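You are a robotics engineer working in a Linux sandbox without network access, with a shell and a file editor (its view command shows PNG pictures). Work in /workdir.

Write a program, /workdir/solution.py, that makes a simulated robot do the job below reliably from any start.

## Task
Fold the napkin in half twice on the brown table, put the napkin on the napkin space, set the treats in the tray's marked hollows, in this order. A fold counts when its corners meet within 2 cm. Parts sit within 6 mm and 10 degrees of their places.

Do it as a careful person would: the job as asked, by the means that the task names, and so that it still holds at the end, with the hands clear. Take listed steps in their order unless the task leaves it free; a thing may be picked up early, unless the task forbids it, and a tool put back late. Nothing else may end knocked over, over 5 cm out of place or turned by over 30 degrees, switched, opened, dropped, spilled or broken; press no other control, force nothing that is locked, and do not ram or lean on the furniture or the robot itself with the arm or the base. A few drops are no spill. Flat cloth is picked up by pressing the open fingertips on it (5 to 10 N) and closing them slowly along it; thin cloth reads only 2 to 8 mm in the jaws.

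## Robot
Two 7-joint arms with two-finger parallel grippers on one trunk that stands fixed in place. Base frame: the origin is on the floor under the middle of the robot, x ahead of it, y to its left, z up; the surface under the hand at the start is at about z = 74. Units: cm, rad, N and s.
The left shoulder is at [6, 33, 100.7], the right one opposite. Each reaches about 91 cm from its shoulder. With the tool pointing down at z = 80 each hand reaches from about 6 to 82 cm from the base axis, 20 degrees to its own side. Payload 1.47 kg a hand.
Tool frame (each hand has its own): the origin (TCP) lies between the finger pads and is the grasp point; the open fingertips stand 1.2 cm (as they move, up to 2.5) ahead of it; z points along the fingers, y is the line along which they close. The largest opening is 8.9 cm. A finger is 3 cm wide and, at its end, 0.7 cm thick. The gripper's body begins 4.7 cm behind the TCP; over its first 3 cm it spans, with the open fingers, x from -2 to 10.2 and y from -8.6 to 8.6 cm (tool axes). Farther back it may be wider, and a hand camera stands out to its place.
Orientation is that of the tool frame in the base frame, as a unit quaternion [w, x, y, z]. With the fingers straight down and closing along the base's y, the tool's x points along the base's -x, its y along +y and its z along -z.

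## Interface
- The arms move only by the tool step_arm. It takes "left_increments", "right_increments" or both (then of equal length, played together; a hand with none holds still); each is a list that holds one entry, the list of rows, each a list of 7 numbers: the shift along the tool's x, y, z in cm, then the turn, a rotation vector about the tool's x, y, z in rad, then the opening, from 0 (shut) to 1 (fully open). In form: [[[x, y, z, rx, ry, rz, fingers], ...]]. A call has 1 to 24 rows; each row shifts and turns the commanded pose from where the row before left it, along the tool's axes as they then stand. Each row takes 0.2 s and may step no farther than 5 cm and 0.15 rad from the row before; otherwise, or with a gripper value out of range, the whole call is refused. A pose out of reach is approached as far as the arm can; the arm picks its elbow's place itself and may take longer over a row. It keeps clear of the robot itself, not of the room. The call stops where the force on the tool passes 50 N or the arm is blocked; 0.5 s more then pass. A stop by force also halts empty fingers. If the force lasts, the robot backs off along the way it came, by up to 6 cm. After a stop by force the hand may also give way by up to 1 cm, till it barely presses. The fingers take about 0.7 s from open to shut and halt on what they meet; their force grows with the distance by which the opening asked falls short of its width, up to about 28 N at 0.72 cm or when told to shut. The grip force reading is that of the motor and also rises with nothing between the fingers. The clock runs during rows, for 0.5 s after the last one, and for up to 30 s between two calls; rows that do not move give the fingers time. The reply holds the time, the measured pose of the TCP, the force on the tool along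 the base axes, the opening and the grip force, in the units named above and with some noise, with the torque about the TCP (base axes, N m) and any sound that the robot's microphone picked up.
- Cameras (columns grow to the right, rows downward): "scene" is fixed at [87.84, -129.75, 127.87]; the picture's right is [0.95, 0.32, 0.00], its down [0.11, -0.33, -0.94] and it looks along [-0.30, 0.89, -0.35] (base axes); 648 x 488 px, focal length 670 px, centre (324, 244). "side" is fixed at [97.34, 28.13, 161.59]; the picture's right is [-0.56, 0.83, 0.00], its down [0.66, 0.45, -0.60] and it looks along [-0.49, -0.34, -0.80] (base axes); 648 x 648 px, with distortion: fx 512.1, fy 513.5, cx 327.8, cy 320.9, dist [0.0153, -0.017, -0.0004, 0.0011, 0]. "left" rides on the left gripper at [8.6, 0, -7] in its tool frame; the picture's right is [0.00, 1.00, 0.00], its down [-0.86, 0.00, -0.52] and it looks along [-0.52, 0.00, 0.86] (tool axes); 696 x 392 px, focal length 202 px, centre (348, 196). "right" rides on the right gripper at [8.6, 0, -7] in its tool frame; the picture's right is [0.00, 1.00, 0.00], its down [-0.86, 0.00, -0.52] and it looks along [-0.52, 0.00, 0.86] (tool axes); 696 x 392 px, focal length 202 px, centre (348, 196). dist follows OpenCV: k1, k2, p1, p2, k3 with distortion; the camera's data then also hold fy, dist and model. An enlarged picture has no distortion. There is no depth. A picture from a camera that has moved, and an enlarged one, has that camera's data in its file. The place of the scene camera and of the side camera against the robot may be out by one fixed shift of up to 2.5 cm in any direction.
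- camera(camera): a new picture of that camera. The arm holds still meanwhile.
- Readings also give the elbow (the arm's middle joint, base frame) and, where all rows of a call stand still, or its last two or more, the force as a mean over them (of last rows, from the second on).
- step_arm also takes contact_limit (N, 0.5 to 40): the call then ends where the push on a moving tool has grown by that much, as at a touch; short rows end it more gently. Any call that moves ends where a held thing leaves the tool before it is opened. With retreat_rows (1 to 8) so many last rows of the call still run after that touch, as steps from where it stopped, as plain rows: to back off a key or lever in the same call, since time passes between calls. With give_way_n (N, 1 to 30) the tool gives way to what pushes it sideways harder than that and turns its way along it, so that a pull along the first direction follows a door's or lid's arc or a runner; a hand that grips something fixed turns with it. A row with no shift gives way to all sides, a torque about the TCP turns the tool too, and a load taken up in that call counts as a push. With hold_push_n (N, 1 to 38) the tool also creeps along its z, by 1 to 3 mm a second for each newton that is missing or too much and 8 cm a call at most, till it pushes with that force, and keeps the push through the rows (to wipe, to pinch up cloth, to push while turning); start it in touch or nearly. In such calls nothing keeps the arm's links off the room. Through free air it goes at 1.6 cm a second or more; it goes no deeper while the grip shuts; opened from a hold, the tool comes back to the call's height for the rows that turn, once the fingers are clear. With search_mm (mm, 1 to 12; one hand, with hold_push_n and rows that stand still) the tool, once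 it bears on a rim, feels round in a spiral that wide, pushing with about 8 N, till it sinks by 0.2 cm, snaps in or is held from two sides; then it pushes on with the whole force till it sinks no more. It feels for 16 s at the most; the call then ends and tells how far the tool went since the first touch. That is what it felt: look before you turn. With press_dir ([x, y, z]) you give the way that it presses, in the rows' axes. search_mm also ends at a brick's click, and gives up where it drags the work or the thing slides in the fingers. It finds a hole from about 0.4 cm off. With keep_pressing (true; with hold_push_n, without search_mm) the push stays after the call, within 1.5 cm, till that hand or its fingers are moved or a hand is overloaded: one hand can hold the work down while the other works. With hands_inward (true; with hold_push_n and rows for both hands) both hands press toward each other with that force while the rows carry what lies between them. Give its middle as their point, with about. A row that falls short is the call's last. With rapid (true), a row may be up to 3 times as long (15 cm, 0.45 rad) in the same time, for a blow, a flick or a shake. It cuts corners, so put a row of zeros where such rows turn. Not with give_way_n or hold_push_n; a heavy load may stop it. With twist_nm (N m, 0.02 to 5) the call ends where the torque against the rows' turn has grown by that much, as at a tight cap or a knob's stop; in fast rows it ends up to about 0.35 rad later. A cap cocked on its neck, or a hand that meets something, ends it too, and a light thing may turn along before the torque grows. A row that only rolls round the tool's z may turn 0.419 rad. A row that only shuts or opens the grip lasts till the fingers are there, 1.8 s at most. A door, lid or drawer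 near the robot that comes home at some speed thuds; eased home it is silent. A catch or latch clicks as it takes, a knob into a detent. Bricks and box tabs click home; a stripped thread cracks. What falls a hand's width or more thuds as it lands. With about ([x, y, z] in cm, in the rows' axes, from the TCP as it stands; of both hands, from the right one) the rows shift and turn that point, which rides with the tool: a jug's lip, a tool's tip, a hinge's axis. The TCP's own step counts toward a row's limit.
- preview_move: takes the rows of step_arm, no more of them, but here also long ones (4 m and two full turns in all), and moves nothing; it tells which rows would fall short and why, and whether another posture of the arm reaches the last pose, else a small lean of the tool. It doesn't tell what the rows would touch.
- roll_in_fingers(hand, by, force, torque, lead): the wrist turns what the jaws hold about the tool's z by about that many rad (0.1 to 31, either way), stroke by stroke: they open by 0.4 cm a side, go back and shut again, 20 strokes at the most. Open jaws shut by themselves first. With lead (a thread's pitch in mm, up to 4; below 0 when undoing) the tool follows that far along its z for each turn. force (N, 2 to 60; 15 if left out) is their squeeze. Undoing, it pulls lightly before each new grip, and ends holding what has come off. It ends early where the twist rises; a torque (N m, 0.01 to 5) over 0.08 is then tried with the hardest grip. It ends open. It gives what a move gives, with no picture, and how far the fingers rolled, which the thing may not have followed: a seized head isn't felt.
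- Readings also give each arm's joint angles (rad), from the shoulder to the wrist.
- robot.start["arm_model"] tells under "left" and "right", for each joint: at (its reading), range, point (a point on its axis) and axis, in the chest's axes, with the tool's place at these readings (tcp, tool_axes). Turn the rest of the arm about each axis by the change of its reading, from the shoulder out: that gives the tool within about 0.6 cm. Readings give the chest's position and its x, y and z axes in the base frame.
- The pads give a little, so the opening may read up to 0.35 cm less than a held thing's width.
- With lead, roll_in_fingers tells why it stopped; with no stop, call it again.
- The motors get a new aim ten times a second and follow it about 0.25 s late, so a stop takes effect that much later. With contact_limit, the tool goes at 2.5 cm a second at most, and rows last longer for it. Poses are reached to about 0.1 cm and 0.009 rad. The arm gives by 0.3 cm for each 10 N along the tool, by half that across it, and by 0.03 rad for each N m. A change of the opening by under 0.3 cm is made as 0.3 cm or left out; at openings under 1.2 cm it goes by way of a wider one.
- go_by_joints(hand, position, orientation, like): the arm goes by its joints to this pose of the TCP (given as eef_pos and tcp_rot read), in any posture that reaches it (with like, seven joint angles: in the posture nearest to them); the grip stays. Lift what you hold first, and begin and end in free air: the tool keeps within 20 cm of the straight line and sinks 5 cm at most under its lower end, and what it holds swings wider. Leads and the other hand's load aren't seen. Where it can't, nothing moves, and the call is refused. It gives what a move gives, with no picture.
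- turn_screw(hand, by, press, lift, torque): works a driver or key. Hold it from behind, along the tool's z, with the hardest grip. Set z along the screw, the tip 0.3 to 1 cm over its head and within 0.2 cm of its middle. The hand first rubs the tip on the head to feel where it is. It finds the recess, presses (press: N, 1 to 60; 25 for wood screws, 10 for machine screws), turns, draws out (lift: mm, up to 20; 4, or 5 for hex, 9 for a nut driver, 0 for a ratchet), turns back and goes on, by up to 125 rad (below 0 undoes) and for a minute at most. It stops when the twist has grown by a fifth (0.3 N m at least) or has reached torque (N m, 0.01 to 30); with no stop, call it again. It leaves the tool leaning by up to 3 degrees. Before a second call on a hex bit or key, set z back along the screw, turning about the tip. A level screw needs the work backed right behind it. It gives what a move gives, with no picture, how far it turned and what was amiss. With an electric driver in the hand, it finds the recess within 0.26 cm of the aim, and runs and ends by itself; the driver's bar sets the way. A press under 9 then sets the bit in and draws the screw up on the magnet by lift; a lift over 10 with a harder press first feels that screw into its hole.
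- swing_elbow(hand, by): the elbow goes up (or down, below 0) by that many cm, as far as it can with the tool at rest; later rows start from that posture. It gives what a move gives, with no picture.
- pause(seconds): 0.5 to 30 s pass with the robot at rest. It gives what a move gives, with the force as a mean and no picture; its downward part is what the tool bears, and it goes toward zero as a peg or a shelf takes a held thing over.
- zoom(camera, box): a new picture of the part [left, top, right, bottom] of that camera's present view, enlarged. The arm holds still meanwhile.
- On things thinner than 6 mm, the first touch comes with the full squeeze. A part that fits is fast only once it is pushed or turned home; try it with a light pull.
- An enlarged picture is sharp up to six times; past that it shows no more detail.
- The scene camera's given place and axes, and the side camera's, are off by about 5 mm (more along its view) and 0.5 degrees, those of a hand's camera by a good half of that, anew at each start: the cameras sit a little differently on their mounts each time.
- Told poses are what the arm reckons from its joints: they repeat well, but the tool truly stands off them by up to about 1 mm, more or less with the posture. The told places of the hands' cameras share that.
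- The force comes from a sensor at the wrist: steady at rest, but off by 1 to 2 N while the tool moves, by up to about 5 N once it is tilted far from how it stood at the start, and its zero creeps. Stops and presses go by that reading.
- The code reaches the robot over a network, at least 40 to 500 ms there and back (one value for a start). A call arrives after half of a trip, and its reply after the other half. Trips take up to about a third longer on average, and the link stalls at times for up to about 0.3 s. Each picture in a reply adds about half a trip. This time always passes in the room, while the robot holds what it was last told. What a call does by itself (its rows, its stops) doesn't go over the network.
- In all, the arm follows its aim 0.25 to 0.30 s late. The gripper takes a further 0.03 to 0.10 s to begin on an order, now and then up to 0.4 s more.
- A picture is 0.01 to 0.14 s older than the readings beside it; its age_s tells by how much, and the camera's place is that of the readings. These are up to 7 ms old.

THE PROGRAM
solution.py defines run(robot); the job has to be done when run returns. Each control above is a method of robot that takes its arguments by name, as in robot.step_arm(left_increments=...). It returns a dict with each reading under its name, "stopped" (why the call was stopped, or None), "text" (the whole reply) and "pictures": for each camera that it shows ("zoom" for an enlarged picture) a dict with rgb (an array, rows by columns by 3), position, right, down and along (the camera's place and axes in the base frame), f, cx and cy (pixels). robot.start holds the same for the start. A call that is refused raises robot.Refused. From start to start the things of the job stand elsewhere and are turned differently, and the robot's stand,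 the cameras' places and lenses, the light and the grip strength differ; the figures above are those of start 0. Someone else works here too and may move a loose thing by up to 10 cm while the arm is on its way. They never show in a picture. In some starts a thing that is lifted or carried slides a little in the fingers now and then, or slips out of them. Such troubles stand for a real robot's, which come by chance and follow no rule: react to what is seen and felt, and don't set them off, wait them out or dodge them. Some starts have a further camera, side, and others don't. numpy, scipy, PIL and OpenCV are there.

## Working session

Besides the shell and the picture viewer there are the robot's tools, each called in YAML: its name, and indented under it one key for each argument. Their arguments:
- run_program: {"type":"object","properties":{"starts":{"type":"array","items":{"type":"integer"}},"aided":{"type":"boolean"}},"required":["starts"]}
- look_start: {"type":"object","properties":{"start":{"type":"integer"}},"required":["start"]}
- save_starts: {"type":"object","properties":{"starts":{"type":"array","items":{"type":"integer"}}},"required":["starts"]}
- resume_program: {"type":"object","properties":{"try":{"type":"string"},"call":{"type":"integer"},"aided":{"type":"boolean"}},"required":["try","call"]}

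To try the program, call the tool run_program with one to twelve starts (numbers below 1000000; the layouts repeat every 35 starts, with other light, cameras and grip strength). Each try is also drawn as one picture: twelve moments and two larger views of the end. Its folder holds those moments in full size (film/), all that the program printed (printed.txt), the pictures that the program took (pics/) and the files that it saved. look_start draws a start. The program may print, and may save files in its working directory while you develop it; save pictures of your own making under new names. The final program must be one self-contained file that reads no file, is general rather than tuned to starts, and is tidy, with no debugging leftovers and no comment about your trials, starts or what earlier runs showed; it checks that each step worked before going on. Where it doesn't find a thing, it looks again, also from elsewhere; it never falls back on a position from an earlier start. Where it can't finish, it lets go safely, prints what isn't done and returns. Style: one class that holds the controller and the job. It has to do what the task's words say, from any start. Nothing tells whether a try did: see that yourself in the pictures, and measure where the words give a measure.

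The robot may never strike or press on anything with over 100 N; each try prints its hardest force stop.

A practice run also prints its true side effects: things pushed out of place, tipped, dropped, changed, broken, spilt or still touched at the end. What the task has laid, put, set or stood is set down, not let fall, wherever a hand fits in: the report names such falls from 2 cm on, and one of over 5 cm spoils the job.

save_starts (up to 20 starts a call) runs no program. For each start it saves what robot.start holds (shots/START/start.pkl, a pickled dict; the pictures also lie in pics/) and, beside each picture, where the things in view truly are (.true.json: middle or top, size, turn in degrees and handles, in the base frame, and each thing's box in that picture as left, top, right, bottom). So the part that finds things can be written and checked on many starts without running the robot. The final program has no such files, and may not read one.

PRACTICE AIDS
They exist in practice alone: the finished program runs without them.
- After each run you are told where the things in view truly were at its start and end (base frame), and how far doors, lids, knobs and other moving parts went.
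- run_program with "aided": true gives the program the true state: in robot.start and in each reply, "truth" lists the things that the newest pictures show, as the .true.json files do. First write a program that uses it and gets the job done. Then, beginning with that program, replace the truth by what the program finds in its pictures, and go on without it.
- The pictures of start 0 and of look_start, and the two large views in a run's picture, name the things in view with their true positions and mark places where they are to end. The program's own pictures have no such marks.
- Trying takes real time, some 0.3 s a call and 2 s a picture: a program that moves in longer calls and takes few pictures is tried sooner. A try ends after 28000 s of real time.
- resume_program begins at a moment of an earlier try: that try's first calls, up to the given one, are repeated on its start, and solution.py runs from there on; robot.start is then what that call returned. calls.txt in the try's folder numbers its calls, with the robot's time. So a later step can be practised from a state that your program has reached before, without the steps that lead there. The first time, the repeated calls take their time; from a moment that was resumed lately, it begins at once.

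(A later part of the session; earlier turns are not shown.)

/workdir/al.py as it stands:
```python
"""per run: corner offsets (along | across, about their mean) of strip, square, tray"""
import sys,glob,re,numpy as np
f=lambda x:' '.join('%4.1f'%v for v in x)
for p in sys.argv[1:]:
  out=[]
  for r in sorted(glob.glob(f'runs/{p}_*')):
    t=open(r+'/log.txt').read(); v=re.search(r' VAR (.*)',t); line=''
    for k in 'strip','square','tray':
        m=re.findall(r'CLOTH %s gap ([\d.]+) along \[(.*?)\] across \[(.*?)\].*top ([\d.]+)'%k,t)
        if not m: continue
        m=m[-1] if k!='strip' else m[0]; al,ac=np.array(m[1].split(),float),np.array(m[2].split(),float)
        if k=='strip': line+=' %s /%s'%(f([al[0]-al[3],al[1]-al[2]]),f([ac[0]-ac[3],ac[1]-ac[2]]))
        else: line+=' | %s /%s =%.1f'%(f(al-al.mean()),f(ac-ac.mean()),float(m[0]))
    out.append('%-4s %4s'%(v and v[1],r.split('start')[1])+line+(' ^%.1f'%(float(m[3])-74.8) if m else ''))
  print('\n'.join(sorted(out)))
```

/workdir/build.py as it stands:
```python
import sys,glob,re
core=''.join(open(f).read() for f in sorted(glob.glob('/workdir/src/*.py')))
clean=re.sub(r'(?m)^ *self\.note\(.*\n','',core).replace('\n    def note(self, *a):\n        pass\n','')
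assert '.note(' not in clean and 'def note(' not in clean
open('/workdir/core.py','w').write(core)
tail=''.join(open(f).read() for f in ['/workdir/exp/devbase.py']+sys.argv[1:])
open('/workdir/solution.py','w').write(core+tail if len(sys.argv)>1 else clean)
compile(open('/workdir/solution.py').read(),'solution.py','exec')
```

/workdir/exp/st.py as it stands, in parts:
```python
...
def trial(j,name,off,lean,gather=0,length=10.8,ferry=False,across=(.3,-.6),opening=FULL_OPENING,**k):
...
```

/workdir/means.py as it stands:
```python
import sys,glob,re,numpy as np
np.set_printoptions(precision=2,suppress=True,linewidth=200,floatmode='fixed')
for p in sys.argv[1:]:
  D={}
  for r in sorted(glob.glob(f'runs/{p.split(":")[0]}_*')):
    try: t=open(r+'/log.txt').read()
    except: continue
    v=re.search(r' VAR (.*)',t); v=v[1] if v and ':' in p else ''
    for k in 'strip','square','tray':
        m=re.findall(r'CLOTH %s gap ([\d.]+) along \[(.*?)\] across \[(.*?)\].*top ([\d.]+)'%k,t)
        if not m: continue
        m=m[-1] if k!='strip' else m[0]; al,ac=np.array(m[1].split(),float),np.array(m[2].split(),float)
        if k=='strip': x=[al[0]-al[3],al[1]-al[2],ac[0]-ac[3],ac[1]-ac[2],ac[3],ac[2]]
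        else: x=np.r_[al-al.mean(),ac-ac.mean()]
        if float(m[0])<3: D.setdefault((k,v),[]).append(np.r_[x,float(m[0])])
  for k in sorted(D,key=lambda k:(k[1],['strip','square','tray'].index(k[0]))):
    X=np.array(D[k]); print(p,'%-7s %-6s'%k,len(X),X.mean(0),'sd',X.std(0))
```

```bash
cd /workdir; python al.py 037 041 042; python reg.py 037; python reg.py 041:; python reg.py 042:;  python reg.py 044 048 051 054 055; cat exp/two.py exp/drag.py
```

```text
27    280 -0.2 -0.4 / 0.1  0.1 | -0.3  0.2  0.3 -0.1 / 0.1  0.0  0.3 -0.5 =0.9 | -0.5  0.1  0.6 -0.3 /-0.1  0.1  0.7 -0.8 =1.8 ^2.4
27    285 -0.5 -0.4 / 0.0  0.3 | -0.5  0.1  0.0  0.4 /-0.2  0.2  0.4 -0.3 =1.2 | -0.4  0.1 -0.2  0.6 /-0.2 -0.0  0.4 -0.1 =1.2 ^2.5
27    287 -0.3 -0.5 / 0.3  0.3 | -0.4  0.0 -0.2  0.4 / 0.7 -0.3 -0.9  0.5 =1.6 | -0.4  0.4 -0.3  0.2 / 0.7 -0.0 -1.0  0.4 =1.7 ^2.0
27    290 -0.4 -0.3 /-0.2  0.1 | -0.3  0.3 -0.3  0.2 /-0.1  0.2  0.2 -0.3 =0.7 | -0.6  0.6 -0.1 -0.1 /-0.6  0.7  0.7 -0.8 =1.8 ^2.3
27    291 -0.4 -0.3 /-0.1  0.0 | -0.6 -0.1 -0.2  1.0 /-0.2 -0.1  0.2  0.0 =1.8 | -0.9  0.2 -0.3  1.1 /-0.3  0.2  0.2 -0.0 =2.1 ^2.8
27    294 -0.1 -0.4 / 0.2  0.2 |  0.3 -0.3 -0.3  0.3 / 0.5 -0.3  0.3 -0.4 =1.1 |  0.5 -0.5 -0.8  0.7 / 0.6 -0.4 -0.1 -0.2 =1.6 ^3.5
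38    315 -0.7 -0.6 / 0.0  0.2 | -0.7 -0.3  0.2  0.9 / 0.5 -0.3 -0.7  0.4 =2.1 | -0.6 -0.5 -0.3  1.3 / 0.4 -0.4 -0.5  0.4 =1.9 ^2.1
38    320 -0.3 -0.3 / 0.0  0.2 | -0.3 -0.1  0.0  0.2 / 0.3 -0.1 -0.0 -0.1 =0.6 | -0.2  0.0 -0.2  0.4 / 0.1 -0.2  0.1  0.1 =0.7 ^1.5
38    321 -0.3 -0.5 / 0.1 -0.1 | -0.5 -0.2  0.1  0.5 / 0.0 -0.7  0.5  0.1 =1.2
38    323 -0.8 -0.5 /-0.3  0.2 | -0.8  0.6  0.2  0.1 /-0.4  0.4  0.5 -0.5 =1.9 | -0.9  0.8  0.2 -0.2 /-0.6  0.8  0.7 -1.0 =2.5 ^2.3
38    331 -0.5 -0.6 /-0.4  0.4 | -0.7  0.6  0.0  0.1 / 0.0  0.4 -0.4 -0.1 =1.3 | -0.8  0.7  0.0  0.0 /-0.3  0.7 -0.0 -0.3 =1.8 ^2.2
38    334 -0.5 -0.3 / 0.0  0.3 |  0.1 -0.1 -0.2  0.1 / 0.5  0.0  0.1 -0.6 =1.1 |  0.1  0.1 -0.4  0.3 / 0.4  0.2  0.0 -0.6 =1.1 ^2.9
0     490 -0.4 -0.3 / 0.0  0.0 | -0.5  0.3  0.0  0.1 / 0.0  0.0  0.1 -0.1 =0.8 | -1.0  0.8  0.5 -0.2 /-0.1 -0.0  0.5 -0.3 =1.7 ^2.0
0     494  0.0 -0.6 /-0.4  0.2 | -0.2 -0.1 -0.1  0.2 /-0.1  0.2  0.3 -0.4 =0.8 | -0.2  0.2 -0.1  0.1 /-0.2  0.3  0.2 -0.4 =0.7 ^3.8
0     497 -0.4 -0.5 /-0.1  0.4 | -0.2 -0.1  0.1  0.2 /-0.2  0.1  0.3 -0.4 =0.8 | -0.2 -0.2  0.2  0.2 / 0.2  0.3  0.0 -0.5 =0.8 ^2.3
0     499 -0.4 -0.4 / 0.0  0.2 | -0.3  0.2 -0.2  0.2 / 0.0  0.1 -0.2  0.0 =0.5 | -0.2  0.1 -0.3  0.3 / 0.3  0.1 -0.4  0.1 =0.8 ^1.9
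0     507 -0.2 -0.3 / 0.2  0.3 | -0.5  0.4 -0.1  0.2 / 0.8 -0.3 -1.1  0.7 =2.0 | -0.2  0.5 -0.3  0.1 / 0.8 -0.1 -1.3  0.5 =2.1 ^1.3
0     509 -0.5 -0.3 / 0.1  0.0 | -0.4  0.2 -0.1  0.2 / 0.2  0.0  0.2 -0.3 =0.8 | -0.2  0.2 -0.3  0.3 / 0.3  0.3  0.3 -0.8 =1.3 ^3.3
1     525 -0.6 -0.6 / 0.0  0.2 | -0.5 -0.6  0.1  0.9 / 0.0 -0.7  0.3  0.2 =1.7 | -0.6 -0.4  0.3  0.6 /-0.1 -0.4  0.6 -0.0 =1.2 ^1.6
1     529 -0.4 -0.5 / 0.0  0.1 | -0.6  0.5  0.0  0.1 / 0.2 -0.3 -0.3  0.5 =1.2 | -0.4  0.3 -0.4  0.6 / 0.3 -0.2 -0.8  0.7 =1.7 ^2.8
1     532 -0.4 -0.4 / 0.1  0.1 | -0.3  0.5  0.1 -0.2 / 0.0  0.2  0.2 -0.6 =1.1 | -0.1  0.7 -0.5 -0.1 / 0.4  0.8  0.2 -1.3 =2.3 ^3.3
1     534 -0.2 -0.3 / 0.1  0.1 | -0.3  0.1 -0.2  0.3 /-0.1  0.2 -0.0 -0.0 =0.7 | -0.2  0.1  0.0  0.1 / 0.2  0.4 -0.3 -0.2 =0.8 ^1.5
1     542 -0.4 -0.3 / 0.0  0.2 | -0.3 -0.1  0.0  0.3 /-0.0 -0.0  0.2 -0.0 =0.5 | -0.6  0.4  0.3 -0.1 /-0.1  0.3  0.2 -0.3 =1.1 ^2.0
1     544 -0.6 -0.4 / 0.3  0.2 | -0.6 -0.4 -0.1  1.0 / 0.2 -0.3 -0.0  0.2 =1.7 | -0.3 -0.0 -0.2  0.7 / 0.4 -0.0 -0.1 -0.2 =1.2 ^2.3
0     560 -0.6 -0.4 / 0.2  0.2 | -0.6  0.2  0.0  0.3 /-0.2  0.2  0.3 -0.2 =1.0 | -1.1  0.6  0.4  0.1 /-0.3  0.3  0.2 -0.1 =1.8 ^1.9
0     564 -0.2 -0.2 / 0.3  0.1 | -0.4  0.2 -0.1  0.1 / 0.0  0.2  0.1 -0.4 =0.6 | -0.8  0.4 -0.2  0.6 /-0.2  0.4 -0.1 -0.1 =1.4 ^2.2
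0     567 -0.1  0.0 / 0.2 -0.6 | -0.3 -0.3 -0.3  0.8 / 0.6 -0.7 -0.1  0.3 =1.5 | -0.1  0.0 -0.6  0.7 / 0.5 -0.3 -0.3  0.0 =1.4 ^2.5
0     569 -0.3 -0.4 / 0.1  0.1 | -0.0 -0.5  0.1  0.5 / 0.4 -0.3  0.2 -0.2 =1.0 | -0.2 -0.1  0.0  0.3 / 0.0 -0.4  0.6 -0.2 =1.0 ^3.8
0     577 -0.5 -0.4 / 0.1  0.2 | -0.4  0.5 -0.2  0.2 /-0.1  0.1  0.2 -0.2 =0.9 | -0.7  0.5  0.1 -0.1 / 0.1  0.2  0.1 -0.3 =1.2 ^1.8
0     579 -0.3 -0.4 / 0.2  0.1 | -0.5  0.1 -0.4  0.8 / 0.2 -0.3 -0.2  0.1 =1.4 | -0.8  0.2 -0.3  0.8 / 0.0 -0.2 -0.0  0.2 =1.7 ^2.1
1     595 -0.3 -0.5 / 0.1  0.1 | -0.4  0.2 -0.2  0.4 / 0.0  0.1  0.2 -0.3 =0.8 | -0.6  0.5 -0.4  0.4 /-0.0  0.3 -0.0 -0.2 =1.1 ^1.9
1     599 -0.6 -0.5 /-0.2  0.1 | -0.5 -0.1  0.4  0.3 / 0.0 -0.1  0.3 -0.2 =0.9 | -1.1  0.5  0.5 -0.1 /-0.6  0.6  0.6 -0.6 =2.1 ^3.9
1     602 -0.5 -0.4 / 0.2  0.1 | -0.6  0.0  0.2  0.3 / 0.1 -0.4  0.2  0.0 =0.9 | -0.6  0.8 -0.3  0.1 / 0.1  0.1 -0.2  0.0 =1.3 ^2.5
1     604 -0.7 -0.5 /-0.1  0.1 | -0.6  0.2  0.0  0.2 /-0.2  0.2  0.3 -0.3 =0.8 | -1.1  1.3 -0.0 -0.1 /-0.0 -0.1  0.3 -0.1 =2.4 ^2.2
1     612 -0.1 -0.3 / 0.2 -0.3 | -0.3 -0.1  0.2  0.2 /-0.0 -0.2  0.5 -0.2 =0.7 | -0.6  0.1  0.5 -0.1 / 0.2 -0.4  0.5 -0.2 =1.1 ^1.8
1     614 -0.7 -0.3 /-0.1  0.3 | -0.4  0.2 -0.0  0.3 /-0.0  0.1  0.1 -0.1 =0.8 | -0.8  0.6  0.1  0.0 / 0.0  0.2 -0.2  0.0 =1.4 ^1.8
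modes: tang U-L 3-0 2-1 | radial U-L 3-0 2-1
==  11 gaps [1.29 1.64] z [0.35 0.17 0.04 0.42]
square [-0.04  0.27 -0.10 -0.02  0.73 -0.08] [0.60 0.61 0.40 0.38 0.19 0.31]
tray   [-0.21  0.37 -0.28  0.15  0.76 -0.22] [0.97 0.66 0.52 0.39 0.26 0.25]
change [-0.17  0.10 -0.19  0.18  0.03 -0.13] [0.52 0.23 0.30 0.15 0.10 0.16]
slope  [1.45 1.01 1.09 0.93 1.32 0.71]
modes: tang U-L 3-0 2-1 | radial U-L 3-0 2-1
== 0 6 gaps [0.93 1.23] z [0.07 0.05 0.00 0.12]
square [-0.06  0.24 -0.22 -0.11  0.52 -0.08] [0.41 0.15 0.39 0.55 0.13 0.17]
tray   [-0.16 -0.01 -0.42 -0.12  0.62 -0.05] [0.63 0.27 0.51 0.53 0.26 0.35]
change [-0.09 -0.25 -0.20 -0.01  0.11  0.04] [0.38 0.21 0.24 0.25 0.19 0.22]
slope  [1.28 1.20 1.15 0.87 1.33 1.73]
 off0-sq [ 0.02  0.04 -0.06  0.09  0.22 -0.11] [0.20 0.29 0.32 0.23 0.26 0.13]  tray-off sd [0.20 0.19 0.21 0.12 0.14 0.17]
 off1-sq [-0.12 -0.07 -0.08  0.12  0.16 -0.06] [0.37 0.27 0.31 0.24 0.21 0.15]  tray-off sd [0.11 0.14 0.16 0.06 0.10 0.11]
 off2-sq [-0.22 -0.07  0.04 -0.02  0.07  0.06] [0.36 0.19 0.36 0.20 0.22 0.14]  tray-off sd [0.08 0.13 0.18 0.07 0.12 0.13]
 off3-sq [-0.15 -0.26 -0.22  0.04  0.09 -0.01] [0.44 0.15 0.30 0.26 0.27 0.17]  tray-off sd [0.08 0.14 0.07 0.05 0.10 0.08]
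== 1 6 gaps [1.15 1.38] z [0.13 0.12 0.08 0.28]
square [ 0.06  0.60  0.14 -0.06  0.60 -0.16] [0.43 0.48 0.56 0.34 0.30 0.13]
tray   [-0.12  0.19 -0.33  0.00  0.75 -0.05] [0.59 0.73 0.80 0.35 0.31 0.24]
change [-0.18 -0.41 -0.47  0.06  0.15  0.12] [0.47 0.42 0.34 0.27 0.23 0.21]
slope  [0.83 1.27 1.34 0.71 0.75 0.97]
 off0-sq [-0.01 -0.22 -0.47  0.09  0.18 -0.02] [0.43 0.30 0.31 0.31 0.23 0.24]  tray-off sd [0.18 0.22 0.20 0.13 0.07 0.08]
 off1-sq [-0.37 -0.47 -0.32  0.10  0.14  0.06] [0.55 0.48 0.38 0.27 0.25 0.18]  tray-off sd [0.10 0.17 0.18 0.11 0.09 0.05]
 off2-sq [-0.36 -0.51 -0.33  0.02  0.15  0.09] [0.51 0.50 0.30 0.24 0.28 0.22]  tray-off sd [0.10 0.19 0.08 0.10 0.14 0.05]
 off3-sq [-0.24 -0.59 -0.60  0.03  0.09  0.06] [0.45 0.43 0.32 0.28 0.27 0.28]  tray-off sd [0.06 0.10 0.10 0.05 0.06 0.11]
modes: tang U-L 3-0 2-1 | radial U-L 3-0 2-1
== 0 6 gaps [1.08 1.42] z [0.07 0.17 0.03 0.35]
square [ 0.10  0.40  0.04  0.03  0.75 -0.27] [0.57 0.32 0.42 0.14 0.19 0.20]
tray   [-0.18  0.64 -0.20 -0.09  0.78 -0.29] [0.61 0.46 0.46 0.21 0.16 0.24]
change [-0.28  0.24 -0.24 -0.12  0.02 -0.02] [0.20 0.42 0.32 0.24 0.17 0.33]
slope  [ 1.02  0.66  0.82  0.19  0.46 -0.12]
 off0-sq [ 0.12  0.15 -0.09  0.09  0.04 -0.05] [0.14 0.19 0.11 0.14 0.13 0.11]  tray-off sd [0.18 0.32 0.29 0.12 0.10 0.32]
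 off1-sq [ 0.24  0.22 -0.59  0.55  0.34 -0.09] [0.42 0.55 0.28 0.14 0.17 0.20]  tray-off sd [0.34 0.31 0.53 0.18 0.10 0.23]
 off2-sq [ 0.25  0.31 -0.51  0.72  0.47 -0.20] [0.42 0.67 0.42 0.16 0.26 0.12]  tray-off sd [0.35 0.45 0.56 0.22 0.21 0.26]
 off3-sq [-1.85  0.09  1.41 -1.37 -0.14  1.25] [0.99 0.65 1.60 0.63 0.51 0.99]  tray-off sd [0.87 0.37 1.55 0.47 0.41 0.81]
 off4-sq [-0.36  0.20 -0.21 -0.08  0.01 -0.07] [0.27 0.52 0.32 0.25 0.18 0.34]  tray-off sd [0.19 0.12 0.15 0.04 0.05 0.08]
== 1 6 gaps [0.83 1.58] z [0.15 0.28 0.08 0.50]
square [-0.28  0.40  0.26  0.01  0.66 -0.21] [0.15 0.11 0.38 0.15 0.10 0.14]
tray   [-0.69  0.49 -0.37 -0.32  0.68 -0.44] [0.49 0.21 0.65 0.31 0.11 0.39]
change [-0.41  0.09 -0.62 -0.34  0.02 -0.22] [0.42 0.17 0.51 0.35 0.09 0.33]
slope  [ 1.79  1.12  1.05 -0.19  0.68  1.71]
 off0-sq [ 0.08  0.12 -0.18  0.17  0.09 -0.11] [0.11 0.13 0.11 0.22 0.09 0.05]  tray-off sd [0.41 0.18 0.53 0.39 0.14 0.33]
 off1-sq [ 0.91  0.37 -0.61  0.60  0.22 -0.21] [0.76 0.28 0.20 0.33 0.10 0.41]  tray-off sd [0.72 0.26 0.48 0.29 0.10 0.34]
 off2-sq [ 1.05  0.27 -0.45  0.58  0.20 -0.24] [0.74 0.24 0.39 0.42 0.12 0.61]  tray-off sd [0.61 0.17 0.55 0.36 0.14 0.50]
 off3-sq [-1.51 -0.27  0.98 -1.59 -0.08  1.28] [0.45 0.64 1.17 0.71 0.19 1.32]  tray-off sd [0.53 0.56 0.79 0.39 0.23 1.15]
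 off4-sq [-0.39  0.05 -0.57 -0.40 -0.05 -0.26] [0.54 0.24 0.53 0.40 0.14 0.35]  tray-off sd [0.13 0.12 0.08 0.07 0.07 0.04]
modes: tang U-L 3-0 2-1 | radial U-L 3-0 2-1
==  50 gaps [1.27 1.49] z [0.27 0.31 0.06 0.52]
square [0.23 0.49 0.46 0.25 0.21 0.07] [0.57 0.48 0.55 0.33 0.28 0.29]
tray   [ 0.22  0.46  0.31  0.01  0.22 -0.14] [0.69 0.69 0.71 0.39 0.27 0.36]
change [-0.01 -0.03 -0.15 -0.24  0.02 -0.21] [0.47 0.40 0.46 0.40 0.16 0.29]
slope  [0.89 1.19 0.97 0.50 0.80 0.79]
 off0-sq [ 0.67  0.28 -0.45  0.39  0.39 -0.19] [0.53 0.42 0.46 0.29 0.20 0.29]  tray-off sd [0.63 0.47 0.62 0.29 0.23 0.37]
 off1-sq [ 0.61  0.16 -0.33  0.39  0.47 -0.26] [0.60 0.45 0.48 0.30 0.19 0.31]  tray-off sd [0.75 0.40 0.56 0.21 0.17 0.43]
 off2-sq [-0.04 -0.04 -0.21 -0.31 -0.01 -0.32] [0.53 0.37 0.55 0.41 0.18 0.29]  tray-off sd [0.16 0.14 0.15 0.07 0.13 0.11]
class Dev(Dev):
    depth=3.2; endlean=10; side=.45
    def reaching(self, hold, *step):
        splay=dict(hold.splay)
        for hand in splay:
            for more in range(7):
                if self.spare_reach(hand,*on_crease(hold._replace(splay=splay),*step)[hand][:2])>0.9: break
                if hand=='right' or hold.back_to_back: splay[hand]+=2
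        return on_crease(hold._replace(splay=splay),*step)
    def plan_transfer(self, start, toward):
        C=CARRYING
        space, treats = at(placed(NAPKIN_SPACE, *self.tray), TRAY_FLOOR), self.obstacles()
        direction = 135 + wrap(self.tray[1] - 45, 180)
        end = placed((4.6, 0), space, direction)
        path = laying(C, start, toward, end, direction, self.endlean)[1:10]
        under = np.min([outside(treats, tip, turned, (8, 18)) for tip, turned, _ in path], axis=0) < 1
        height = treats[under, 2].max(initial=TRAY_TOP) + C.length + 2.5
        return laying(C, start, toward, end, direction, self.endlean, height)
    def scoop(self, depth):
        middle, toward = self.napkin[:2]; middle=placed((0,self.side),middle,toward)
        hover=on_crease(CARRYING._replace(half=11),placed((7,0),middle,toward)+13*UP,toward,0,4)
        if not all([self.travel(h,*hover[h]) for h in HANDS]): return False
        if not self.follow([scooping(middle, toward, 9, 4, rise) for rise in (3, 0)]): return False
        self.snapshot('scoop',middle,14)
        self.follow([scooping(middle, toward, 8 - depth, opening) for opening in (*np.linspace(4, 0, 9), 0, 0)], step=0.7)
        self.note('scoop', self.width('left'),self.width('right')); self.snapshot('scoop',middle,14)
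        if min(map(self.width,HANDS)) > 0.175: return True
        self.follow([scooping(middle, toward, 8 - depth, opening) for opening in (1, 2, 3)]
                    + [scooping(middle, toward, 10, 3, rise) for rise in (0.5, 4)], step=2)
        return False
    def move_napkin(self):
        C=CARRYING
        for attempt in range(3):
            middle, toward = self.see_napkin()
            if self.scoop(self.depth+.4*attempt): break
        else: raise Failed('no scoop')
        middle=placed((0,self.side),middle,toward)
        steps = self.plan_transfer(placed((-2, 0), middle, toward), toward)
        self.lead(C, [(middle + 8 * UP, toward, 0), steps[0]])
        self.lay(C, steps)
        self.napkin = at(placed(NAPKIN_SPACE, *self.tray), TRAY_FLOOR + 0.2), steps[-1][1], SQUARE
        self.see_napkin()
        self.note('landed',(np.array(self.T['napkin']['centre'])-placed(NAPKIN_SPACE,*self.tray))@np.c_[heading(steps[-1][1]),heading(steps[-1][1]+90)])
    def park(s,h): pass
CARRYING=CARRYING._replace(back_to_back=True)
def dragging(start,toward,end,direction,H,L=9.):
    f=heading(direction); pre=at(end-15*f,TABLE); start=at(start,TABLE); d=apart(start,pre)
    a=start+.3*d*heading((toward+bearing(pre-start)%360)/2); b=pre-.35*d*f
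    pts=[(1-t)**3*start+3*(1-t)**2*t*a+3*(1-t)*t*t*b+t**3*pre for t in np.linspace(0,1,60)]+[pre+s*f for s in np.linspace(.5,15,30)]
    th=toward; steps=[]; last=start; acc=0
    for p,q in zip(pts,pts[1:]):
        v=q-p; th+=np.degrees(v@heading(th+90)/L); acc+=np.linalg.norm(v); left=(at(end,TABLE)-q)@f
        if acc>1.5 or q is pts[-1]:
            acc=0; w=np.interp(left,(2,12),(1,0))
            steps.append((at(q,TABLE+np.interp(left,(0,2,9,19,25),(2.3,2.6,H,H,1.5))),th+w*wrap(direction-th),np.interp(left,(6,16),(25,40))))
    return steps+[(end+1.17*UP,steps[-1][1],25)]
class Dev(Dev):
    H=4.5; side=0
    def park(s,h):
        if s.napkin[2]==SQUARE: TreatTrayJob.park(s,h)
    def move_napkin(self):
        for attempt in range(3):
            middle,toward=self.napkin[:2] if attempt==0 else self.see_napkin()
            middle=placed((0,self.side),middle,toward)
            if self.scoop(middle,toward,3.2+.4*attempt): break
        else: raise Failed('no scoop')
        space=at(placed(NAPKIN_SPACE,*self.tray),TRAY_FLOOR); d=270+wrap(self.tray[1]-270,180)
        steps=dragging(placed((4.8,0),middle,toward),toward,placed((5.2,self.side-.55),space,d),d,self.H)
        n=len(steps); cuts=[0,n-15,n-11,n-5,n]
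        for a,b in zip(cuts,cuts[1:]):
            self.follow([self.reaching(CARRYING,*st) for st in steps[a:b]],step=2.2)
            self.offs('d%d'%a,steps[b-1][0],steps[b-1][1])
        self.follow([self.reaching(CARRYING, *step) for step in leaving(*steps[-1])])
        self.napkin=at(space,TRAY_FLOOR+.2),steps[-1][1],SQUARE
        self.see_napkin()
        self.note('landed',(np.array(self.T['napkin']['centre'])-space)@np.c_[heading(d),heading(d+90)])
@guarded
def run(j):
    k=j.start_no//35%2; j.H=(4.,7.)[k]; j.side=.7
    j.note('VAR',k); j.setup(); j.fold(FIRST_FOLD); j.fold(SECOND_FOLD); j.move_napkin(); print(k,*j.gaps)
```

```bash
cd /workdir; cat > exp/v.py <<'E'
@guarded
def run(j):
    name,off,opening=[('o80',-.45,8.0),('o89',-.3,8.89),('o74',-.45,7.4),('o84',-.4,8.4)][j.start_no//35%4]
    trial(j,name,off,0,length=16-opening/2,opening=opening)
E
python build.py exp/quick.py exp/st.py exp/v.py; cat rec.py; python -c "
print([35*k+l for k in range(48,52) for l in (22,28,3)])"
```

```text
import sys,glob,pickle,numpy as np
from core import *
np.set_printoptions(precision=2,suppress=True,linewidth=220,floatmode='fixed')
for r in sorted(glob.glob(f'runs/{sys.argv[1]}_*/rec.pkl')):
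    if len(sys.argv)>2 and r.split('start')[1][:-8] not in sys.argv[2:]: continue
    R=pickle.load(open(r,'rb')); k=[i for i,d in enumerate(R) if d['tag']=='above']
    if not k: continue
    z=R[k[0]]; c0=R[k[0]-1]['c']; m,a,_=z['napkin']; B=np.c_[heading(a),heading(a+90),UP]; print(r, 'spare %.1f'%z['right']['spare'])
    for d in R[k[0]:]:
        if d['tag'] in('lead','seen'): break
        s='%-8s'%d['tag']
        for h in HANDS:
            p,ax=d[h]['pose']; P,AX,_=z['extra'][h]; tip=p+tip_ahead(d[h]['w'])*ax[:,2]-(P+2.5*AX[:,2])
            s+=' | w%.2f %s roll%5.2f F%s T%5.2f'%(d[h]['w'],tip@B,np.degrees(ax[2,1]),((d[h]['F']-z[h]['F'])@B).round(1),(d[h]['T']-z[h]['T'])@ax[:,0])
        if 'c' in d: e=(d['c']-c0)@B; s+='\n      draw %s side %s'%(np.abs(e[:,0]),e[:,1])
        print(s,'STOP' if d['stopped'] else '')
[1702, 1708, 1683, 1737, 1743, 1718, 1772, 1778, 1753, 1807, 1813, 1788]
```

run_program:
  starts: [1702,1708,1683,1737,1743,1718,1772,1778,1753,1807,1813,1788]
  aided: true

```text
start 1702: the program ran to its end; ended at 100 s after 32 calls; force stops 0; side effects: none; picture: runs/057_start1702/film.png
truly, at the start (base frame, cm): napkin middle [52.0, 27.6, 74.2], its own corners [[34.3, 41.3, 74.0], [37.7, 10.4, 74.0], [69.6, 13.5, 74.1], [66.0, 45.2, 74.0]], 100% lying open; brown table top [61.0, 5.0, 74.0], turned -90.0 degrees; napkin space top [41.6, -8.6, 74.8], turned -88.0 degrees; wooden treat tray middle [41.9, -17.8, 74.9], turned -88.0 degrees; small milk bottle middle [55.6, -43.3, 79.2], turned -176.0 degrees; mince pie middle [72.7, 9.1, 75.4], turned -95.0 degrees; small orange middle [59.3, -10.7, 76.2], turned -115.0 degrees; small apple middle [69.3, -31.8, 76.4], turned -48.0 degrees; carrot middle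 [61.3, 0.8, 75.1], turned -35.0 degrees
truly, at the end (base frame, cm): napkin middle [45.8, 14.4, 74.8], its own corners [[55.0, 9.9, 74.5], [55.0, 9.9, 74.4], [54.4, 9.3, 74.0], [54.9, 9.9, 74.6]], 21% lying open; brown table top [61.0, 5.0, 74.0], turned -90.0 degrees; napkin space top [41.6, -8.6, 74.8], turned -88.0 degrees; wooden treat tray middle [41.9, -17.8, 74.9], turned -88.0 degrees; small milk bottle middle [55.6, -43.3, 79.2], turned -176.0 degrees; mince pie middle [72.7, 9.1, 75.4], turned -95.0 degrees; small orange middle [59.3, -10.7, 76.2], turned -115.0 degrees; small apple middle [69.3, -31.8, 76.4], turned -48.0 degrees; carrot middle [61.3, 0.8, 75.1], turned -35.0 degrees
o80 strip 0.5 square 1.0 real 270

start 1708: the program ran to its end; ended at 77 s after 31 calls; force stops 0; side effects: none; picture: runs/057_start1708/film.png
truly, at the start (base frame, cm): napkin middle [57.3, 12.7, 74.2], its own corners [[39.7, 26.6, 74.0], [42.9, -4.4, 74.0], [74.7, -1.6, 74.1], [71.5, 30.2, 74.0]], 100% lying open; brown table top [66.0, -10.0, 74.0], turned -90.0 degrees; napkin space top [45.8, -30.8, 74.8], turned -84.0 degrees; wooden treat tray middle [46.8, -39.9, 74.9], turned -84.0 degrees; small milk bottle middle [77.5, -13.5, 79.2], turned -134.0 degrees; mince pie middle [63.2, -11.4, 75.4], turned -149.0 degrees; small orange middle [68.9, -53.9, 76.2], turned 117.0 degrees; small apple middle [67.6, -25.2, 76.4], turned -160.0 degrees; carrot middle [70.3, -12.4, 75.1], turned -5.0 degrees
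truly, at the end (base frame, cm): napkin middle [46.0, 12.7, 74.9], its own corners [[55.2, 8.2, 74.1], [55.7, 8.8, 74.2], [55.0, 8.2, 74.1], [55.0, 9.5, 74.3]], 21% lying open; brown table top [66.0, -10.0, 74.0], turned -90.0 degrees; napkin space top [45.8, -30.8, 74.8], turned -84.0 degrees; wooden treat tray middle [46.8, -39.9, 74.9], turned -84.0 degrees; small milk bottle middle [77.5, -13.5, 79.2], turned -134.0 degrees; mince pie middle [63.2, -11.4, 75.4], turned -149.0 degrees; small orange middle [68.9, -53.9, 76.2], turned 117.0 degrees; small apple middle [67.6, -25.2, 76.4], turned -160.0 degrees; carrot middle [70.3, -12.4, 75.1], turned -5.0 degrees
o80 strip 0.3 square 1.3 real 216

start 1683: the program ran to its end; ended at 90 s after 32 calls; force stops 0; side effects: none; picture: runs/057_start1683/film.png
truly, at the start (base frame, cm): napkin middle [44.7, 30.1, 74.2], its own corners [[27.3, 44.2, 74.0], [30.0, 13.2, 74.0], [61.9, 15.6, 74.1], [59.2, 47.4, 74.0]], 100% lying open; brown table top [61.0, 5.0, 74.0], turned -90.0 degrees; napkin space top [42.1, -15.2, 74.8], turned -92.0 degrees; wooden treat tray middle [41.8, -24.3, 74.9], turned -92.0 degrees; small milk bottle middle [68.8, -18.4, 79.2], turned 52.0 degrees; mince pie middle [59.8, -11.5, 75.4], turned -129.0 degrees; small orange middle [69.5, -33.1, 76.2], turned 64.0 degrees; small apple middle [73.4, 6.1, 76.4], turned -31.0 degrees; carrot middle [64.9, 1.6, 75.1], turned 8.0 degrees; white greeting card middle [87.0, -41.0, 79.3], turned -106.0 degrees; blue greeting card middle [87.0, 17.0, 79.3], turned -81.0 degrees; green greeting card middle [87.0, 33.0, 79.3], turned -96.0 degrees
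truly, at the end (base frame, cm): napkin middle [46.2, 12.6, 74.7], its own corners [[55.7, 8.1, 74.1], [55.3, 8.7, 74.0], [55.0, 7.9, 74.0], [55.7, 8.2, 74.1]], 21% lying open; brown table top [61.0, 5.0, 74.0], turned -90.0 degrees; napkin space top [42.1, -15.2, 74.8], turned -92.0 degrees; wooden treat tray middle [41.8, -24.3, 74.9], turned -92.0 degrees; small milk bottle middle [68.8, -18.4, 79.2], turned 52.0 degrees; mince pie middle [59.8, -11.5, 75.4], turned -129.0 degrees; small orange middle [69.5, -33.1, 76.2], turned 64.0 degrees; small apple middle [73.4, 6.1, 76.4], turned -31.0 degrees; carrot middle [64.9, 1.6, 75.1], turned 8.0 degrees
o80 strip 0.3 square 0.9 real 253

start 1737: the program ran to its end; ended at 73 s after 30 calls; force stops 0; side effects: none; picture: runs/057_start1737/film.png
truly, at the start (base frame, cm): napkin middle [52.0, 27.6, 74.2], its own corners [[34.3, 41.3, 74.0], [37.7, 10.4, 74.0], [69.6, 13.5, 74.1], [66.0, 45.2, 74.0]], 100% lying open; brown table top [61.0, 5.0, 74.0], turned -90.0 degrees; napkin space top [41.6, -8.6, 74.8], turned -88.0 degrees; wooden treat tray middle [41.9, -17.8, 74.9], turned -88.0 degrees; small milk bottle middle [55.6, -43.3, 79.2], turned -176.0 degrees; mince pie middle [72.7, 9.1, 75.4], turned -95.0 degrees; small orange middle [59.3, -10.7, 76.2], turned -115.0 degrees; small apple middle [69.3, -31.8, 76.4], turned -48.0 degrees; carrot middle [61.3, 0.8, 75.1], turned -35.0 degrees
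truly, at the end (base frame, cm): napkin middle [45.3, 13.9, 74.7], its own corners [[54.2, 8.7, 74.1], [54.3, 9.9, 74.0], [54.0, 9.0, 74.0], [54.3, 9.0, 74.1]], 21% lying open; brown table top [61.0, 5.0, 74.0], turned -90.0 degrees; napkin space top [41.6, -8.6, 74.8], turned -88.0 degrees; wooden treat tray middle [41.9, -17.8, 74.9], turned -88.0 degrees; small milk bottle middle [55.6, -43.3, 79.2], turned -176.0 degrees; mince pie middle [72.7, 9.1, 75.4], turned -95.0 degrees; small orange middle [59.3, -10.7, 76.2], turned -115.0 degrees; small apple middle [69.3, -31.8, 76.4], turned -48.0 degrees; carrot middle [61.3, 0.8, 75.1], turned -35.0 degrees
o89 strip 0.2 square 1.2 real 205

start 1743: the program ran to its end; ended at 78 s after 30 calls; force stops 0; side effects: none; picture: runs/057_start1743/film.png
truly, at the start (base frame, cm): napkin middle [57.3, 12.7, 74.2], its own corners [[39.7, 26.6, 74.0], [42.9, -4.4, 74.0], [74.7, -1.6, 74.1], [71.5, 30.2, 74.0]], 100% lying open; brown table top [66.0, -10.0, 74.0], turned -90.0 degrees; napkin space top [45.8, -30.8, 74.8], turned -84.0 degrees; wooden treat tray middle [46.8, -39.9, 74.9], turned -84.0 degrees; small milk bottle middle [77.5, -13.5, 79.2], turned -134.0 degrees; mince pie middle [63.2, -11.4, 75.4], turned -149.0 degrees; small orange middle [68.9, -53.9, 76.2], turned 117.0 degrees; small apple middle [67.6, -25.2, 76.4], turned -160.0 degrees; carrot middle [70.3, -12.4, 75.1], turned -5.0 degrees
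truly, at the end (base frame, cm): napkin middle [46.1, 12.3, 74.6], its own corners [[55.5, 7.6, 74.2], [55.3, 8.5, 74.2], [55.0, 8.3, 74.0], [55.2, 7.5, 74.4]], 22% lying open; brown table top [66.0, -10.0, 74.0], turned -90.0 degrees; napkin space top [45.8, -30.8, 74.8], turned -84.0 degrees; wooden treat tray middle [46.8, -39.9, 74.9], turned -84.0 degrees; small milk bottle middle [77.5, -13.5, 79.2], turned -134.0 degrees; mince pie middle [63.2, -11.4, 75.4], turned -149.0 degrees; small orange middle [68.9, -53.9, 76.2], turned 117.0 degrees; small apple middle [67.6, -25.2, 76.4], turned -160.0 degrees; carrot middle [70.3, -12.4, 75.1], turned -5.0 degrees
o89 strip 0.4 square 1.0 real 213

start 1718: the program ran to its end; ended at 77 s after 30 calls; force stops 0; side effects: none; picture: runs/057_start1718/film.png
truly, at the start (base frame, cm): napkin middle [44.7, 30.1, 74.2], its own corners [[27.3, 44.2, 74.0], [30.0, 13.2, 74.0], [61.9, 15.6, 74.1], [59.2, 47.4, 74.0]], 100% lying open; brown table top [61.0, 5.0, 74.0], turned -90.0 degrees; napkin space top [42.1, -15.2, 74.8], turned -92.0 degrees; wooden treat tray middle [41.8, -24.3, 74.9], turned -92.0 degrees; small milk bottle middle [68.8, -18.4, 79.2], turned 52.0 degrees; mince pie middle [59.8, -11.5, 75.4], turned -129.0 degrees; small orange middle [69.5, -33.1, 76.2], turned 64.0 degrees; small apple middle [73.4, 6.1, 76.4], turned -31.0 degrees; carrot middle [64.9, 1.6, 75.1], turned 8.0 degrees
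truly, at the end (base frame, cm): napkin middle [45.5, 12.6, 74.4], its own corners [[55.1, 8.9, 74.1], [55.1, 8.1, 74.0], [54.9, 7.9, 74.0], [54.8, 8.7, 74.2]], 23% lying open; brown table top [61.0, 5.0, 74.0], turned -90.0 degrees; napkin space top [42.1, -15.2, 74.8], turned -92.0 degrees; wooden treat tray middle [41.8, -24.3, 74.9], turned -92.0 degrees; small milk bottle middle [68.8, -18.4, 79.2], turned 52.0 degrees; mince pie middle [59.8, -11.5, 75.4], turned -129.0 degrees; small orange middle [69.5, -33.1, 76.2], turned 64.0 degrees; small apple middle [73.4, 6.1, 76.4], turned -31.0 degrees; carrot middle [64.9, 1.6, 75.1], turned 8.0 degrees
o89 strip 0.6 square 1.0 real 217

start 1772: the program ran to its end; ended at 100 s after 31 calls; force stops 0; side effects: none; picture: runs/057_start1772/film.png
truly, at the start (base frame, cm): napkin middle [52.0, 27.6, 74.2], its own corners [[34.3, 41.3, 74.0], [37.7, 10.4, 74.0], [69.6, 13.5, 74.1], [66.0, 45.2, 74.0]], 100% lying open; brown table top [61.0, 5.0, 74.0], turned -90.0 degrees; napkin space top [41.6, -8.6, 74.8], turned -88.0 degrees; wooden treat tray middle [41.9, -17.8, 74.9], turned -88.0 degrees; small milk bottle middle [55.6, -43.3, 79.2], turned -176.0 degrees; mince pie middle [72.7, 9.1, 75.4], turned -95.0 degrees; small orange middle [59.3, -10.7, 76.2], turned -115.0 degrees; small apple middle [69.3, -31.8, 76.4], turned -48.0 degrees; carrot middle [61.3, 0.8, 75.1], turned -35.0 degrees
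truly, at the end (base frame, cm): napkin middle [46.8, 14.0, 74.7], its own corners [[56.2, 9.6, 74.0], [55.9, 9.2, 74.0], [55.5, 9.5, 74.0], [56.2, 10.0, 74.1]], 22% lying open; brown table top [61.0, 5.0, 74.0], turned -90.0 degrees; napkin space top [41.6, -8.6, 74.8], turned -88.0 degrees; wooden treat tray middle [41.9, -17.8, 74.9], turned -88.0 degrees; small milk bottle middle [55.6, -43.3, 79.2], turned -176.0 degrees; mince pie middle [72.7, 9.1, 75.4], turned -95.0 degrees; small orange middle [59.3, -10.7, 76.2], turned -115.0 degrees; small apple middle [69.3, -31.8, 76.4], turned -48.0 degrees; carrot middle [61.3, 0.8, 75.1], turned -35.0 degrees
o74 strip 0.2 square 0.9 real 282

start 1778: the program ran to its end; ended at 74 s after 30 calls; force stops 0; side effects: none; picture: runs/057_start1778/film.png
truly, at the start (base frame, cm): napkin middle [57.3, 12.7, 74.2], its own corners [[39.7, 26.6, 74.0], [42.9, -4.4, 74.0], [74.7, -1.6, 74.1], [71.5, 30.2, 74.0]], 100% lying open; brown table top [66.0, -10.0, 74.0], turned -90.0 degrees; napkin space top [45.8, -30.8, 74.8], turned -84.0 degrees; wooden treat tray middle [46.8, -39.9, 74.9], turned -84.0 degrees; small milk bottle middle [77.5, -13.5, 79.2], turned -134.0 degrees; mince pie middle [63.2, -11.4, 75.4], turned -149.0 degrees; small orange middle [68.9, -53.9, 76.2], turned 117.0 degrees; small apple middle [67.6, -25.2, 76.4], turned -160.0 degrees; carrot middle [70.3, -12.4, 75.1], turned -5.0 degrees
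truly, at the end (base frame, cm): napkin middle [46.0, 12.8, 74.6], its own corners [[55.5, 8.4, 74.4], [55.8, 9.1, 74.0], [55.0, 8.5, 74.0], [55.1, 8.2, 74.4]], 23% lying open; brown table top [66.0, -10.0, 74.0], turned -90.0 degrees; napkin space top [45.8, -30.8, 74.8], turned -84.0 degrees; wooden treat tray middle [46.8, -39.9, 74.9], turned -84.0 degrees; small milk bottle middle [77.5, -13.5, 79.2], turned -134.0 degrees; mince pie middle [63.2, -11.4, 75.4], turned -149.0 degrees; small orange middle [68.9, -53.9, 76.2], turned 117.0 degrees; small apple middle [67.6, -25.2, 76.4], turned -160.0 degrees; carrot middle [70.3, -12.4, 75.1], turned -5.0 degrees
o74 strip 0.2 square 1.2 real 202

start 1753: the program ran to its end; ended at 85 s after 31 calls; force stops 0; side effects: none; picture: runs/057_start1753/film.png
truly, at the start (base frame, cm): napkin middle [44.7, 30.1, 74.2], its own corners [[27.3, 44.2, 74.0], [30.0, 13.2, 74.0], [61.9, 15.6, 74.1], [59.2, 47.4, 74.0]], 100% lying open; brown table top [61.0, 5.0, 74.0], turned -90.0 degrees; napkin space top [42.1, -15.2, 74.8], turned -92.0 degrees; wooden treat tray middle [41.8, -24.3, 74.9], turned -92.0 degrees; small milk bottle middle [68.8, -18.4, 79.2], turned 52.0 degrees; mince pie middle [59.8, -11.5, 75.4], turned -129.0 degrees; small orange middle [69.5, -33.1, 76.2], turned 64.0 degrees; small apple middle [73.4, 6.1, 76.4], turned -31.0 degrees; carrot middle [64.9, 1.6, 75.1], turned 8.0 degrees; blue greeting card middle [87.0, 17.0, 79.3], turned -81.0 degrees; green greeting card middle [87.0, 33.0, 79.3], turned -96.0 degrees
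truly, at the end (base frame, cm): napkin middle [46.0, 12.7, 74.5], its own corners [[55.5, 8.5, 74.0], [55.3, 8.7, 74.0], [55.0, 8.4, 74.0], [55.6, 8.7, 74.5]], 23% lying open; brown table top [61.0, 5.0, 74.0], turned -90.0 degrees; napkin space top [42.1, -15.2, 74.8], turned -92.0 degrees; wooden treat tray middle [41.8, -24.3, 74.9], turned -92.0 degrees; small milk bottle middle [68.8, -18.4, 79.2], turned 52.0 degrees; mince pie middle [59.8, -11.5, 75.4], turned -129.0 degrees; small orange middle [69.5, -33.1, 76.2], turned 64.0 degrees; small apple middle [73.4, 6.1, 76.4], turned -31.0 degrees; carrot middle [64.9, 1.6, 75.1], turned 8.0 degrees
o74 strip 0.4 square 0.8 real 236

start 1807: the program ran to its end; ended at 80 s after 31 calls; force stops 0; side effects: none; picture: runs/057_start1807/film.png
truly, at the start (base frame, cm): napkin middle [52.0, 27.6, 74.2], its own corners [[34.3, 41.3, 74.0], [37.7, 10.4, 74.0], [69.6, 13.5, 74.1], [66.0, 45.2, 74.0]], 100% lying open; brown table top [61.0, 5.0, 74.0], turned -90.0 degrees; napkin space top [41.6, -8.6, 74.8], turned -88.0 degrees; wooden treat tray middle [41.9, -17.8, 74.9], turned -88.0 degrees; small milk bottle middle [55.6, -43.3, 79.2], turned -176.0 degrees; mince pie middle [72.7, 9.1, 75.4], turned -95.0 degrees; small orange middle [59.3, -10.7, 76.2], turned -115.0 degrees; small apple middle [69.3, -31.8, 76.4], turned -48.0 degrees; carrot middle [61.3, 0.8, 75.1], turned -35.0 degrees
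truly, at the end (base frame, cm): napkin middle [45.2, 14.1, 74.6], its own corners [[54.7, 10.3, 75.3], [54.9, 10.3, 75.3], [54.2, 10.1, 75.0], [54.1, 9.9, 75.3]], 22% lying open; brown table top [61.0, 5.0, 74.0], turned -90.0 degrees; napkin space top [41.6, -8.6, 74.8], turned -88.0 degrees; wooden treat tray middle [41.9, -17.8, 74.9], turned -88.0 degrees; small milk bottle middle [55.6, -43.3, 79.2], turned -176.0 degrees; mince pie middle [72.7, 9.1, 75.4], turned -95.0 degrees; small orange middle [59.3, -10.7, 76.2], turned -115.0 degrees; small apple middle [69.3, -31.8, 76.4], turned -48.0 degrees; carrot middle [61.3, 0.8, 75.1], turned -35.0 degrees
o84 strip 0.3 square 0.9 real 216

start 1813: the program ran to its end; ended at 95 s after 30 calls; force stops 0; side effects: none; picture: runs/057_start1813/film.png
truly, at the start (base frame, cm): napkin middle [57.3, 12.7, 74.2], its own corners [[39.7, 26.6, 74.0], [42.9, -4.4, 74.0], [74.7, -1.6, 74.1], [71.5, 30.2, 74.0]], 100% lying open; brown table top [66.0, -10.0, 74.0], turned -90.0 degrees; napkin space top [45.8, -30.8, 74.8], turned -84.0 degrees; wooden treat tray middle [46.8, -39.9, 74.9], turned -84.0 degrees; small milk bottle middle [77.5, -13.5, 79.2], turned -134.0 degrees; mince pie middle [63.2, -11.4, 75.4], turned -149.0 degrees; small orange middle [68.9, -53.9, 76.2], turned 117.0 degrees; small apple middle [67.6, -25.2, 76.4], turned -160.0 degrees; carrot middle [70.3, -12.4, 75.1], turned -5.0 degrees
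truly, at the end (base frame, cm): napkin middle [45.5, 12.7, 74.5], its own corners [[55.2, 9.0, 74.1], [55.3, 9.0, 74.0], [54.9, 8.5, 74.0], [54.8, 8.9, 74.2]], 22% lying open; brown table top [66.0, -10.0, 74.0], turned -90.0 degrees; napkin space top [45.8, -30.8, 74.8], turned -84.0 degrees; wooden treat tray middle [46.8, -39.9, 74.9], turned -84.0 degrees; small milk bottle middle [77.5, -13.5, 79.2], turned -134.0 degrees; mince pie middle [63.2, -11.4, 75.4], turned -149.0 degrees; small orange middle [68.9, -53.9, 76.2], turned 117.0 degrees; small apple middle [67.6, -25.2, 76.4], turned -160.0 degrees; carrot middle [70.3, -12.4, 75.1], turned -5.0 degrees
o84 strip 0.4 square 0.6 real 263

start 1788: the program ran to its end; ended at 83 s after 31 calls; force stops 0; side effects: none; picture: runs/057_start1788/film.png
truly, at the start (base frame, cm): napkin middle [44.7, 30.1, 74.2], its own corners [[27.3, 44.2, 74.0], [30.0, 13.2, 74.0], [61.9, 15.6, 74.1], [59.2, 47.4, 74.0]], 100% lying open; brown table top [61.0, 5.0, 74.0], turned -90.0 degrees; napkin space top [42.1, -15.2, 74.8], turned -92.0 degrees; wooden treat tray middle [41.8, -24.3, 74.9], turned -92.0 degrees; small milk bottle middle [68.8, -18.4, 79.2], turned 52.0 degrees; mince pie middle [59.8, -11.5, 75.4], turned -129.0 degrees; small orange middle [69.5, -33.1, 76.2], turned 64.0 degrees; small apple middle [73.4, 6.1, 76.4], turned -31.0 degrees; carrot middle [64.9, 1.6, 75.1], turned 8.0 degrees
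truly, at the end (base frame, cm): napkin middle [45.7, 12.6, 74.4], its own corners [[55.4, 8.5, 74.0], [55.0, 7.9, 74.0], [54.8, 7.8, 74.0], [54.9, 8.5, 74.1]], 23% lying open; brown table top [61.0, 5.0, 74.0], turned -90.0 degrees; napkin space top [42.1, -15.2, 74.8], turned -92.0 degrees; wooden treat tray middle [41.8, -24.3, 74.9], turned -92.0 degrees; small milk bottle middle [68.8, -18.4, 79.2], turned 52.0 degrees; mince pie middle [59.8, -11.5, 75.4], turned -129.0 degrees; small orange middle [69.5, -33.1, 76.2], turned 64.0 degrees; small apple middle [73.4, 6.1, 76.4], turned -31.0 degrees; carrot middle [64.9, 1.6, 75.1], turned 8.0 degrees
o84 strip 0.2 square 0.9 real 249
```

```bash
cd /workdir; python al.py 057; python reg.py 057 2>/dev/null; python means.py 057 | grep square; python rec.py 057 | grep -E "start|draw" | paste - - | sed 's/runs.057_start//; s/.rec.pkl//'; grep -h "pinch" runs/057_*/log.txt | awk 'NR%2==0' | cut -c1-90
```

```text
o74  1753  0.0 -0.2 /-0.1  0.1 | -0.1 -0.0  0.4 -0.3 / 0.1 -0.1  0.1 -0.0 =0.8
o74  1772  0.1  0.0 / 0.0  0.0 | -0.3  0.1  0.4 -0.4 / 0.0  0.3 -0.1 -0.3 =0.9
o74  1778  0.0 -0.2 / 0.0  0.1 | -0.1 -0.6  0.3  0.2 / 0.2 -0.3 -0.0  0.2 =1.1
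o80  1683  0.0  0.1 / 0.0  0.1 | -0.2 -0.1  0.5 -0.2 / 0.2 -0.4  0.2  0.1 =0.9
o80  1702 -0.2  0.0 /-0.4  0.0 | -0.2 -0.2  0.6 -0.1 /-0.1 -0.1  0.3 -0.1 =1.0
o80  1708  0.1  0.0 / 0.1  0.4 |  0.2 -0.4  0.4 -0.1 / 0.4  0.0  0.4 -0.8 =1.3
o84  1788 -0.1  0.1 / 0.2  0.0 | -0.5  0.1  0.3  0.0 /-0.2  0.2  0.3 -0.4 =0.9
o84  1807 -0.3 -0.1 / 0.0  0.2 | -0.2 -0.5  0.2  0.4 /-0.1  0.0  0.0  0.1 =0.9
o84  1813 -0.3 -0.2 /-0.3  0.1 | -0.2 -0.3  0.2  0.2 /-0.1 -0.0  0.3 -0.1 =0.6
o89  1718 -0.1 -0.3 /-0.2  0.6 | -0.3 -0.0  0.3  0.1 /-0.4  0.3  0.5 -0.3 =1.0
o89  1737  0.0  0.1 / 0.1 -0.1 |  0.1 -0.3  0.2 -0.1 / 0.4 -0.7  0.0  0.1 =1.2
o89  1743  0.2  0.2 / 0.3  0.3 | -0.1 -0.2  0.1  0.2 / 0.4 -0.5 -0.4  0.4 =1.0
modes: tang U-L 3-0 2-1 | radial U-L 3-0 2-1
057 square         12 [-0.15 -0.19  0.34  0.01  0.06 -0.10  0.13 -0.09  0.99] sd [0.18 0.22 0.13 0.23 0.26 0.31 0.23 0.32 0.18]
1683 spare 9.4	      draw [3.84 4.47 4.54 3.89] side [0.89 0.45 0.81 0.76] 
1702 spare 3.4	      draw [3.87 4.39 4.69 4.10] side [-0.62 -0.12  0.16 -0.63] 
1708 spare 14.0	      draw [3.86 4.61 4.67 4.14] side [ 0.04  0.25  0.37 -0.07] 
1718 spare 9.7	      draw [4.14 4.44 4.74 4.37] side [-0.10 -0.11  0.22 -0.08] 
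1737 spare 3.6	      draw [4.61 4.52 4.56 4.56] side [ 0.15 -0.19 -0.06  0.06] 
1743 spare 13.9	      draw [4.56 5.30 4.91 4.78] side [1.21 1.01 1.18 1.23] 
1753 spare 11.0	      draw [3.48 4.26 4.07 3.41] side [-0.11  0.29  0.22 -0.29] 
1772 spare 3.5	      draw [3.34 4.07 4.02 3.79] side [-0.55  0.04  0.12 -0.56] 
1778 spare 14.2	      draw [3.41 4.07 4.07 3.72] side [-0.30  0.23  0.23 -0.31] 
1788 spare 9.6	      draw [3.79 4.72 4.72 3.93] side [-0.26  0.10  0.10 -0.42] 
1807 spare 3.3	      draw [3.78 4.48 5.36 4.05] side [-0.58 -0.07  0.41 -0.50] 
1813 spare 14.2	      draw [4.08 4.34 4.56 4.24] side [ 0.08 -0.20 -0.23 -0.08] 
25|78 pinch ((left 0.23) (right 0.23))
25|86 pinch ((left 0.31) (right 0.24))
24|63 pinch ((left 0.24) (right 0.24))
24|66 pinch ((left 0.24) (right 0.24))
24|61 pinch ((left 0.23) (right 0.23))
24|65 pinch ((left 0.19) (right 0.19))
24|73 pinch ((left 0.23) (right 0.20))
24|83 pinch ((left 0.32) (right 0.24))
24|63 pinch ((left 0.24) (right 0.24))
24|71 pinch ((left 0.23) (right 0.20))
24|67 pinch ((left 0.25) (right 0.25))
24|82 pinch ((left 0.23) (right 0.23))
```

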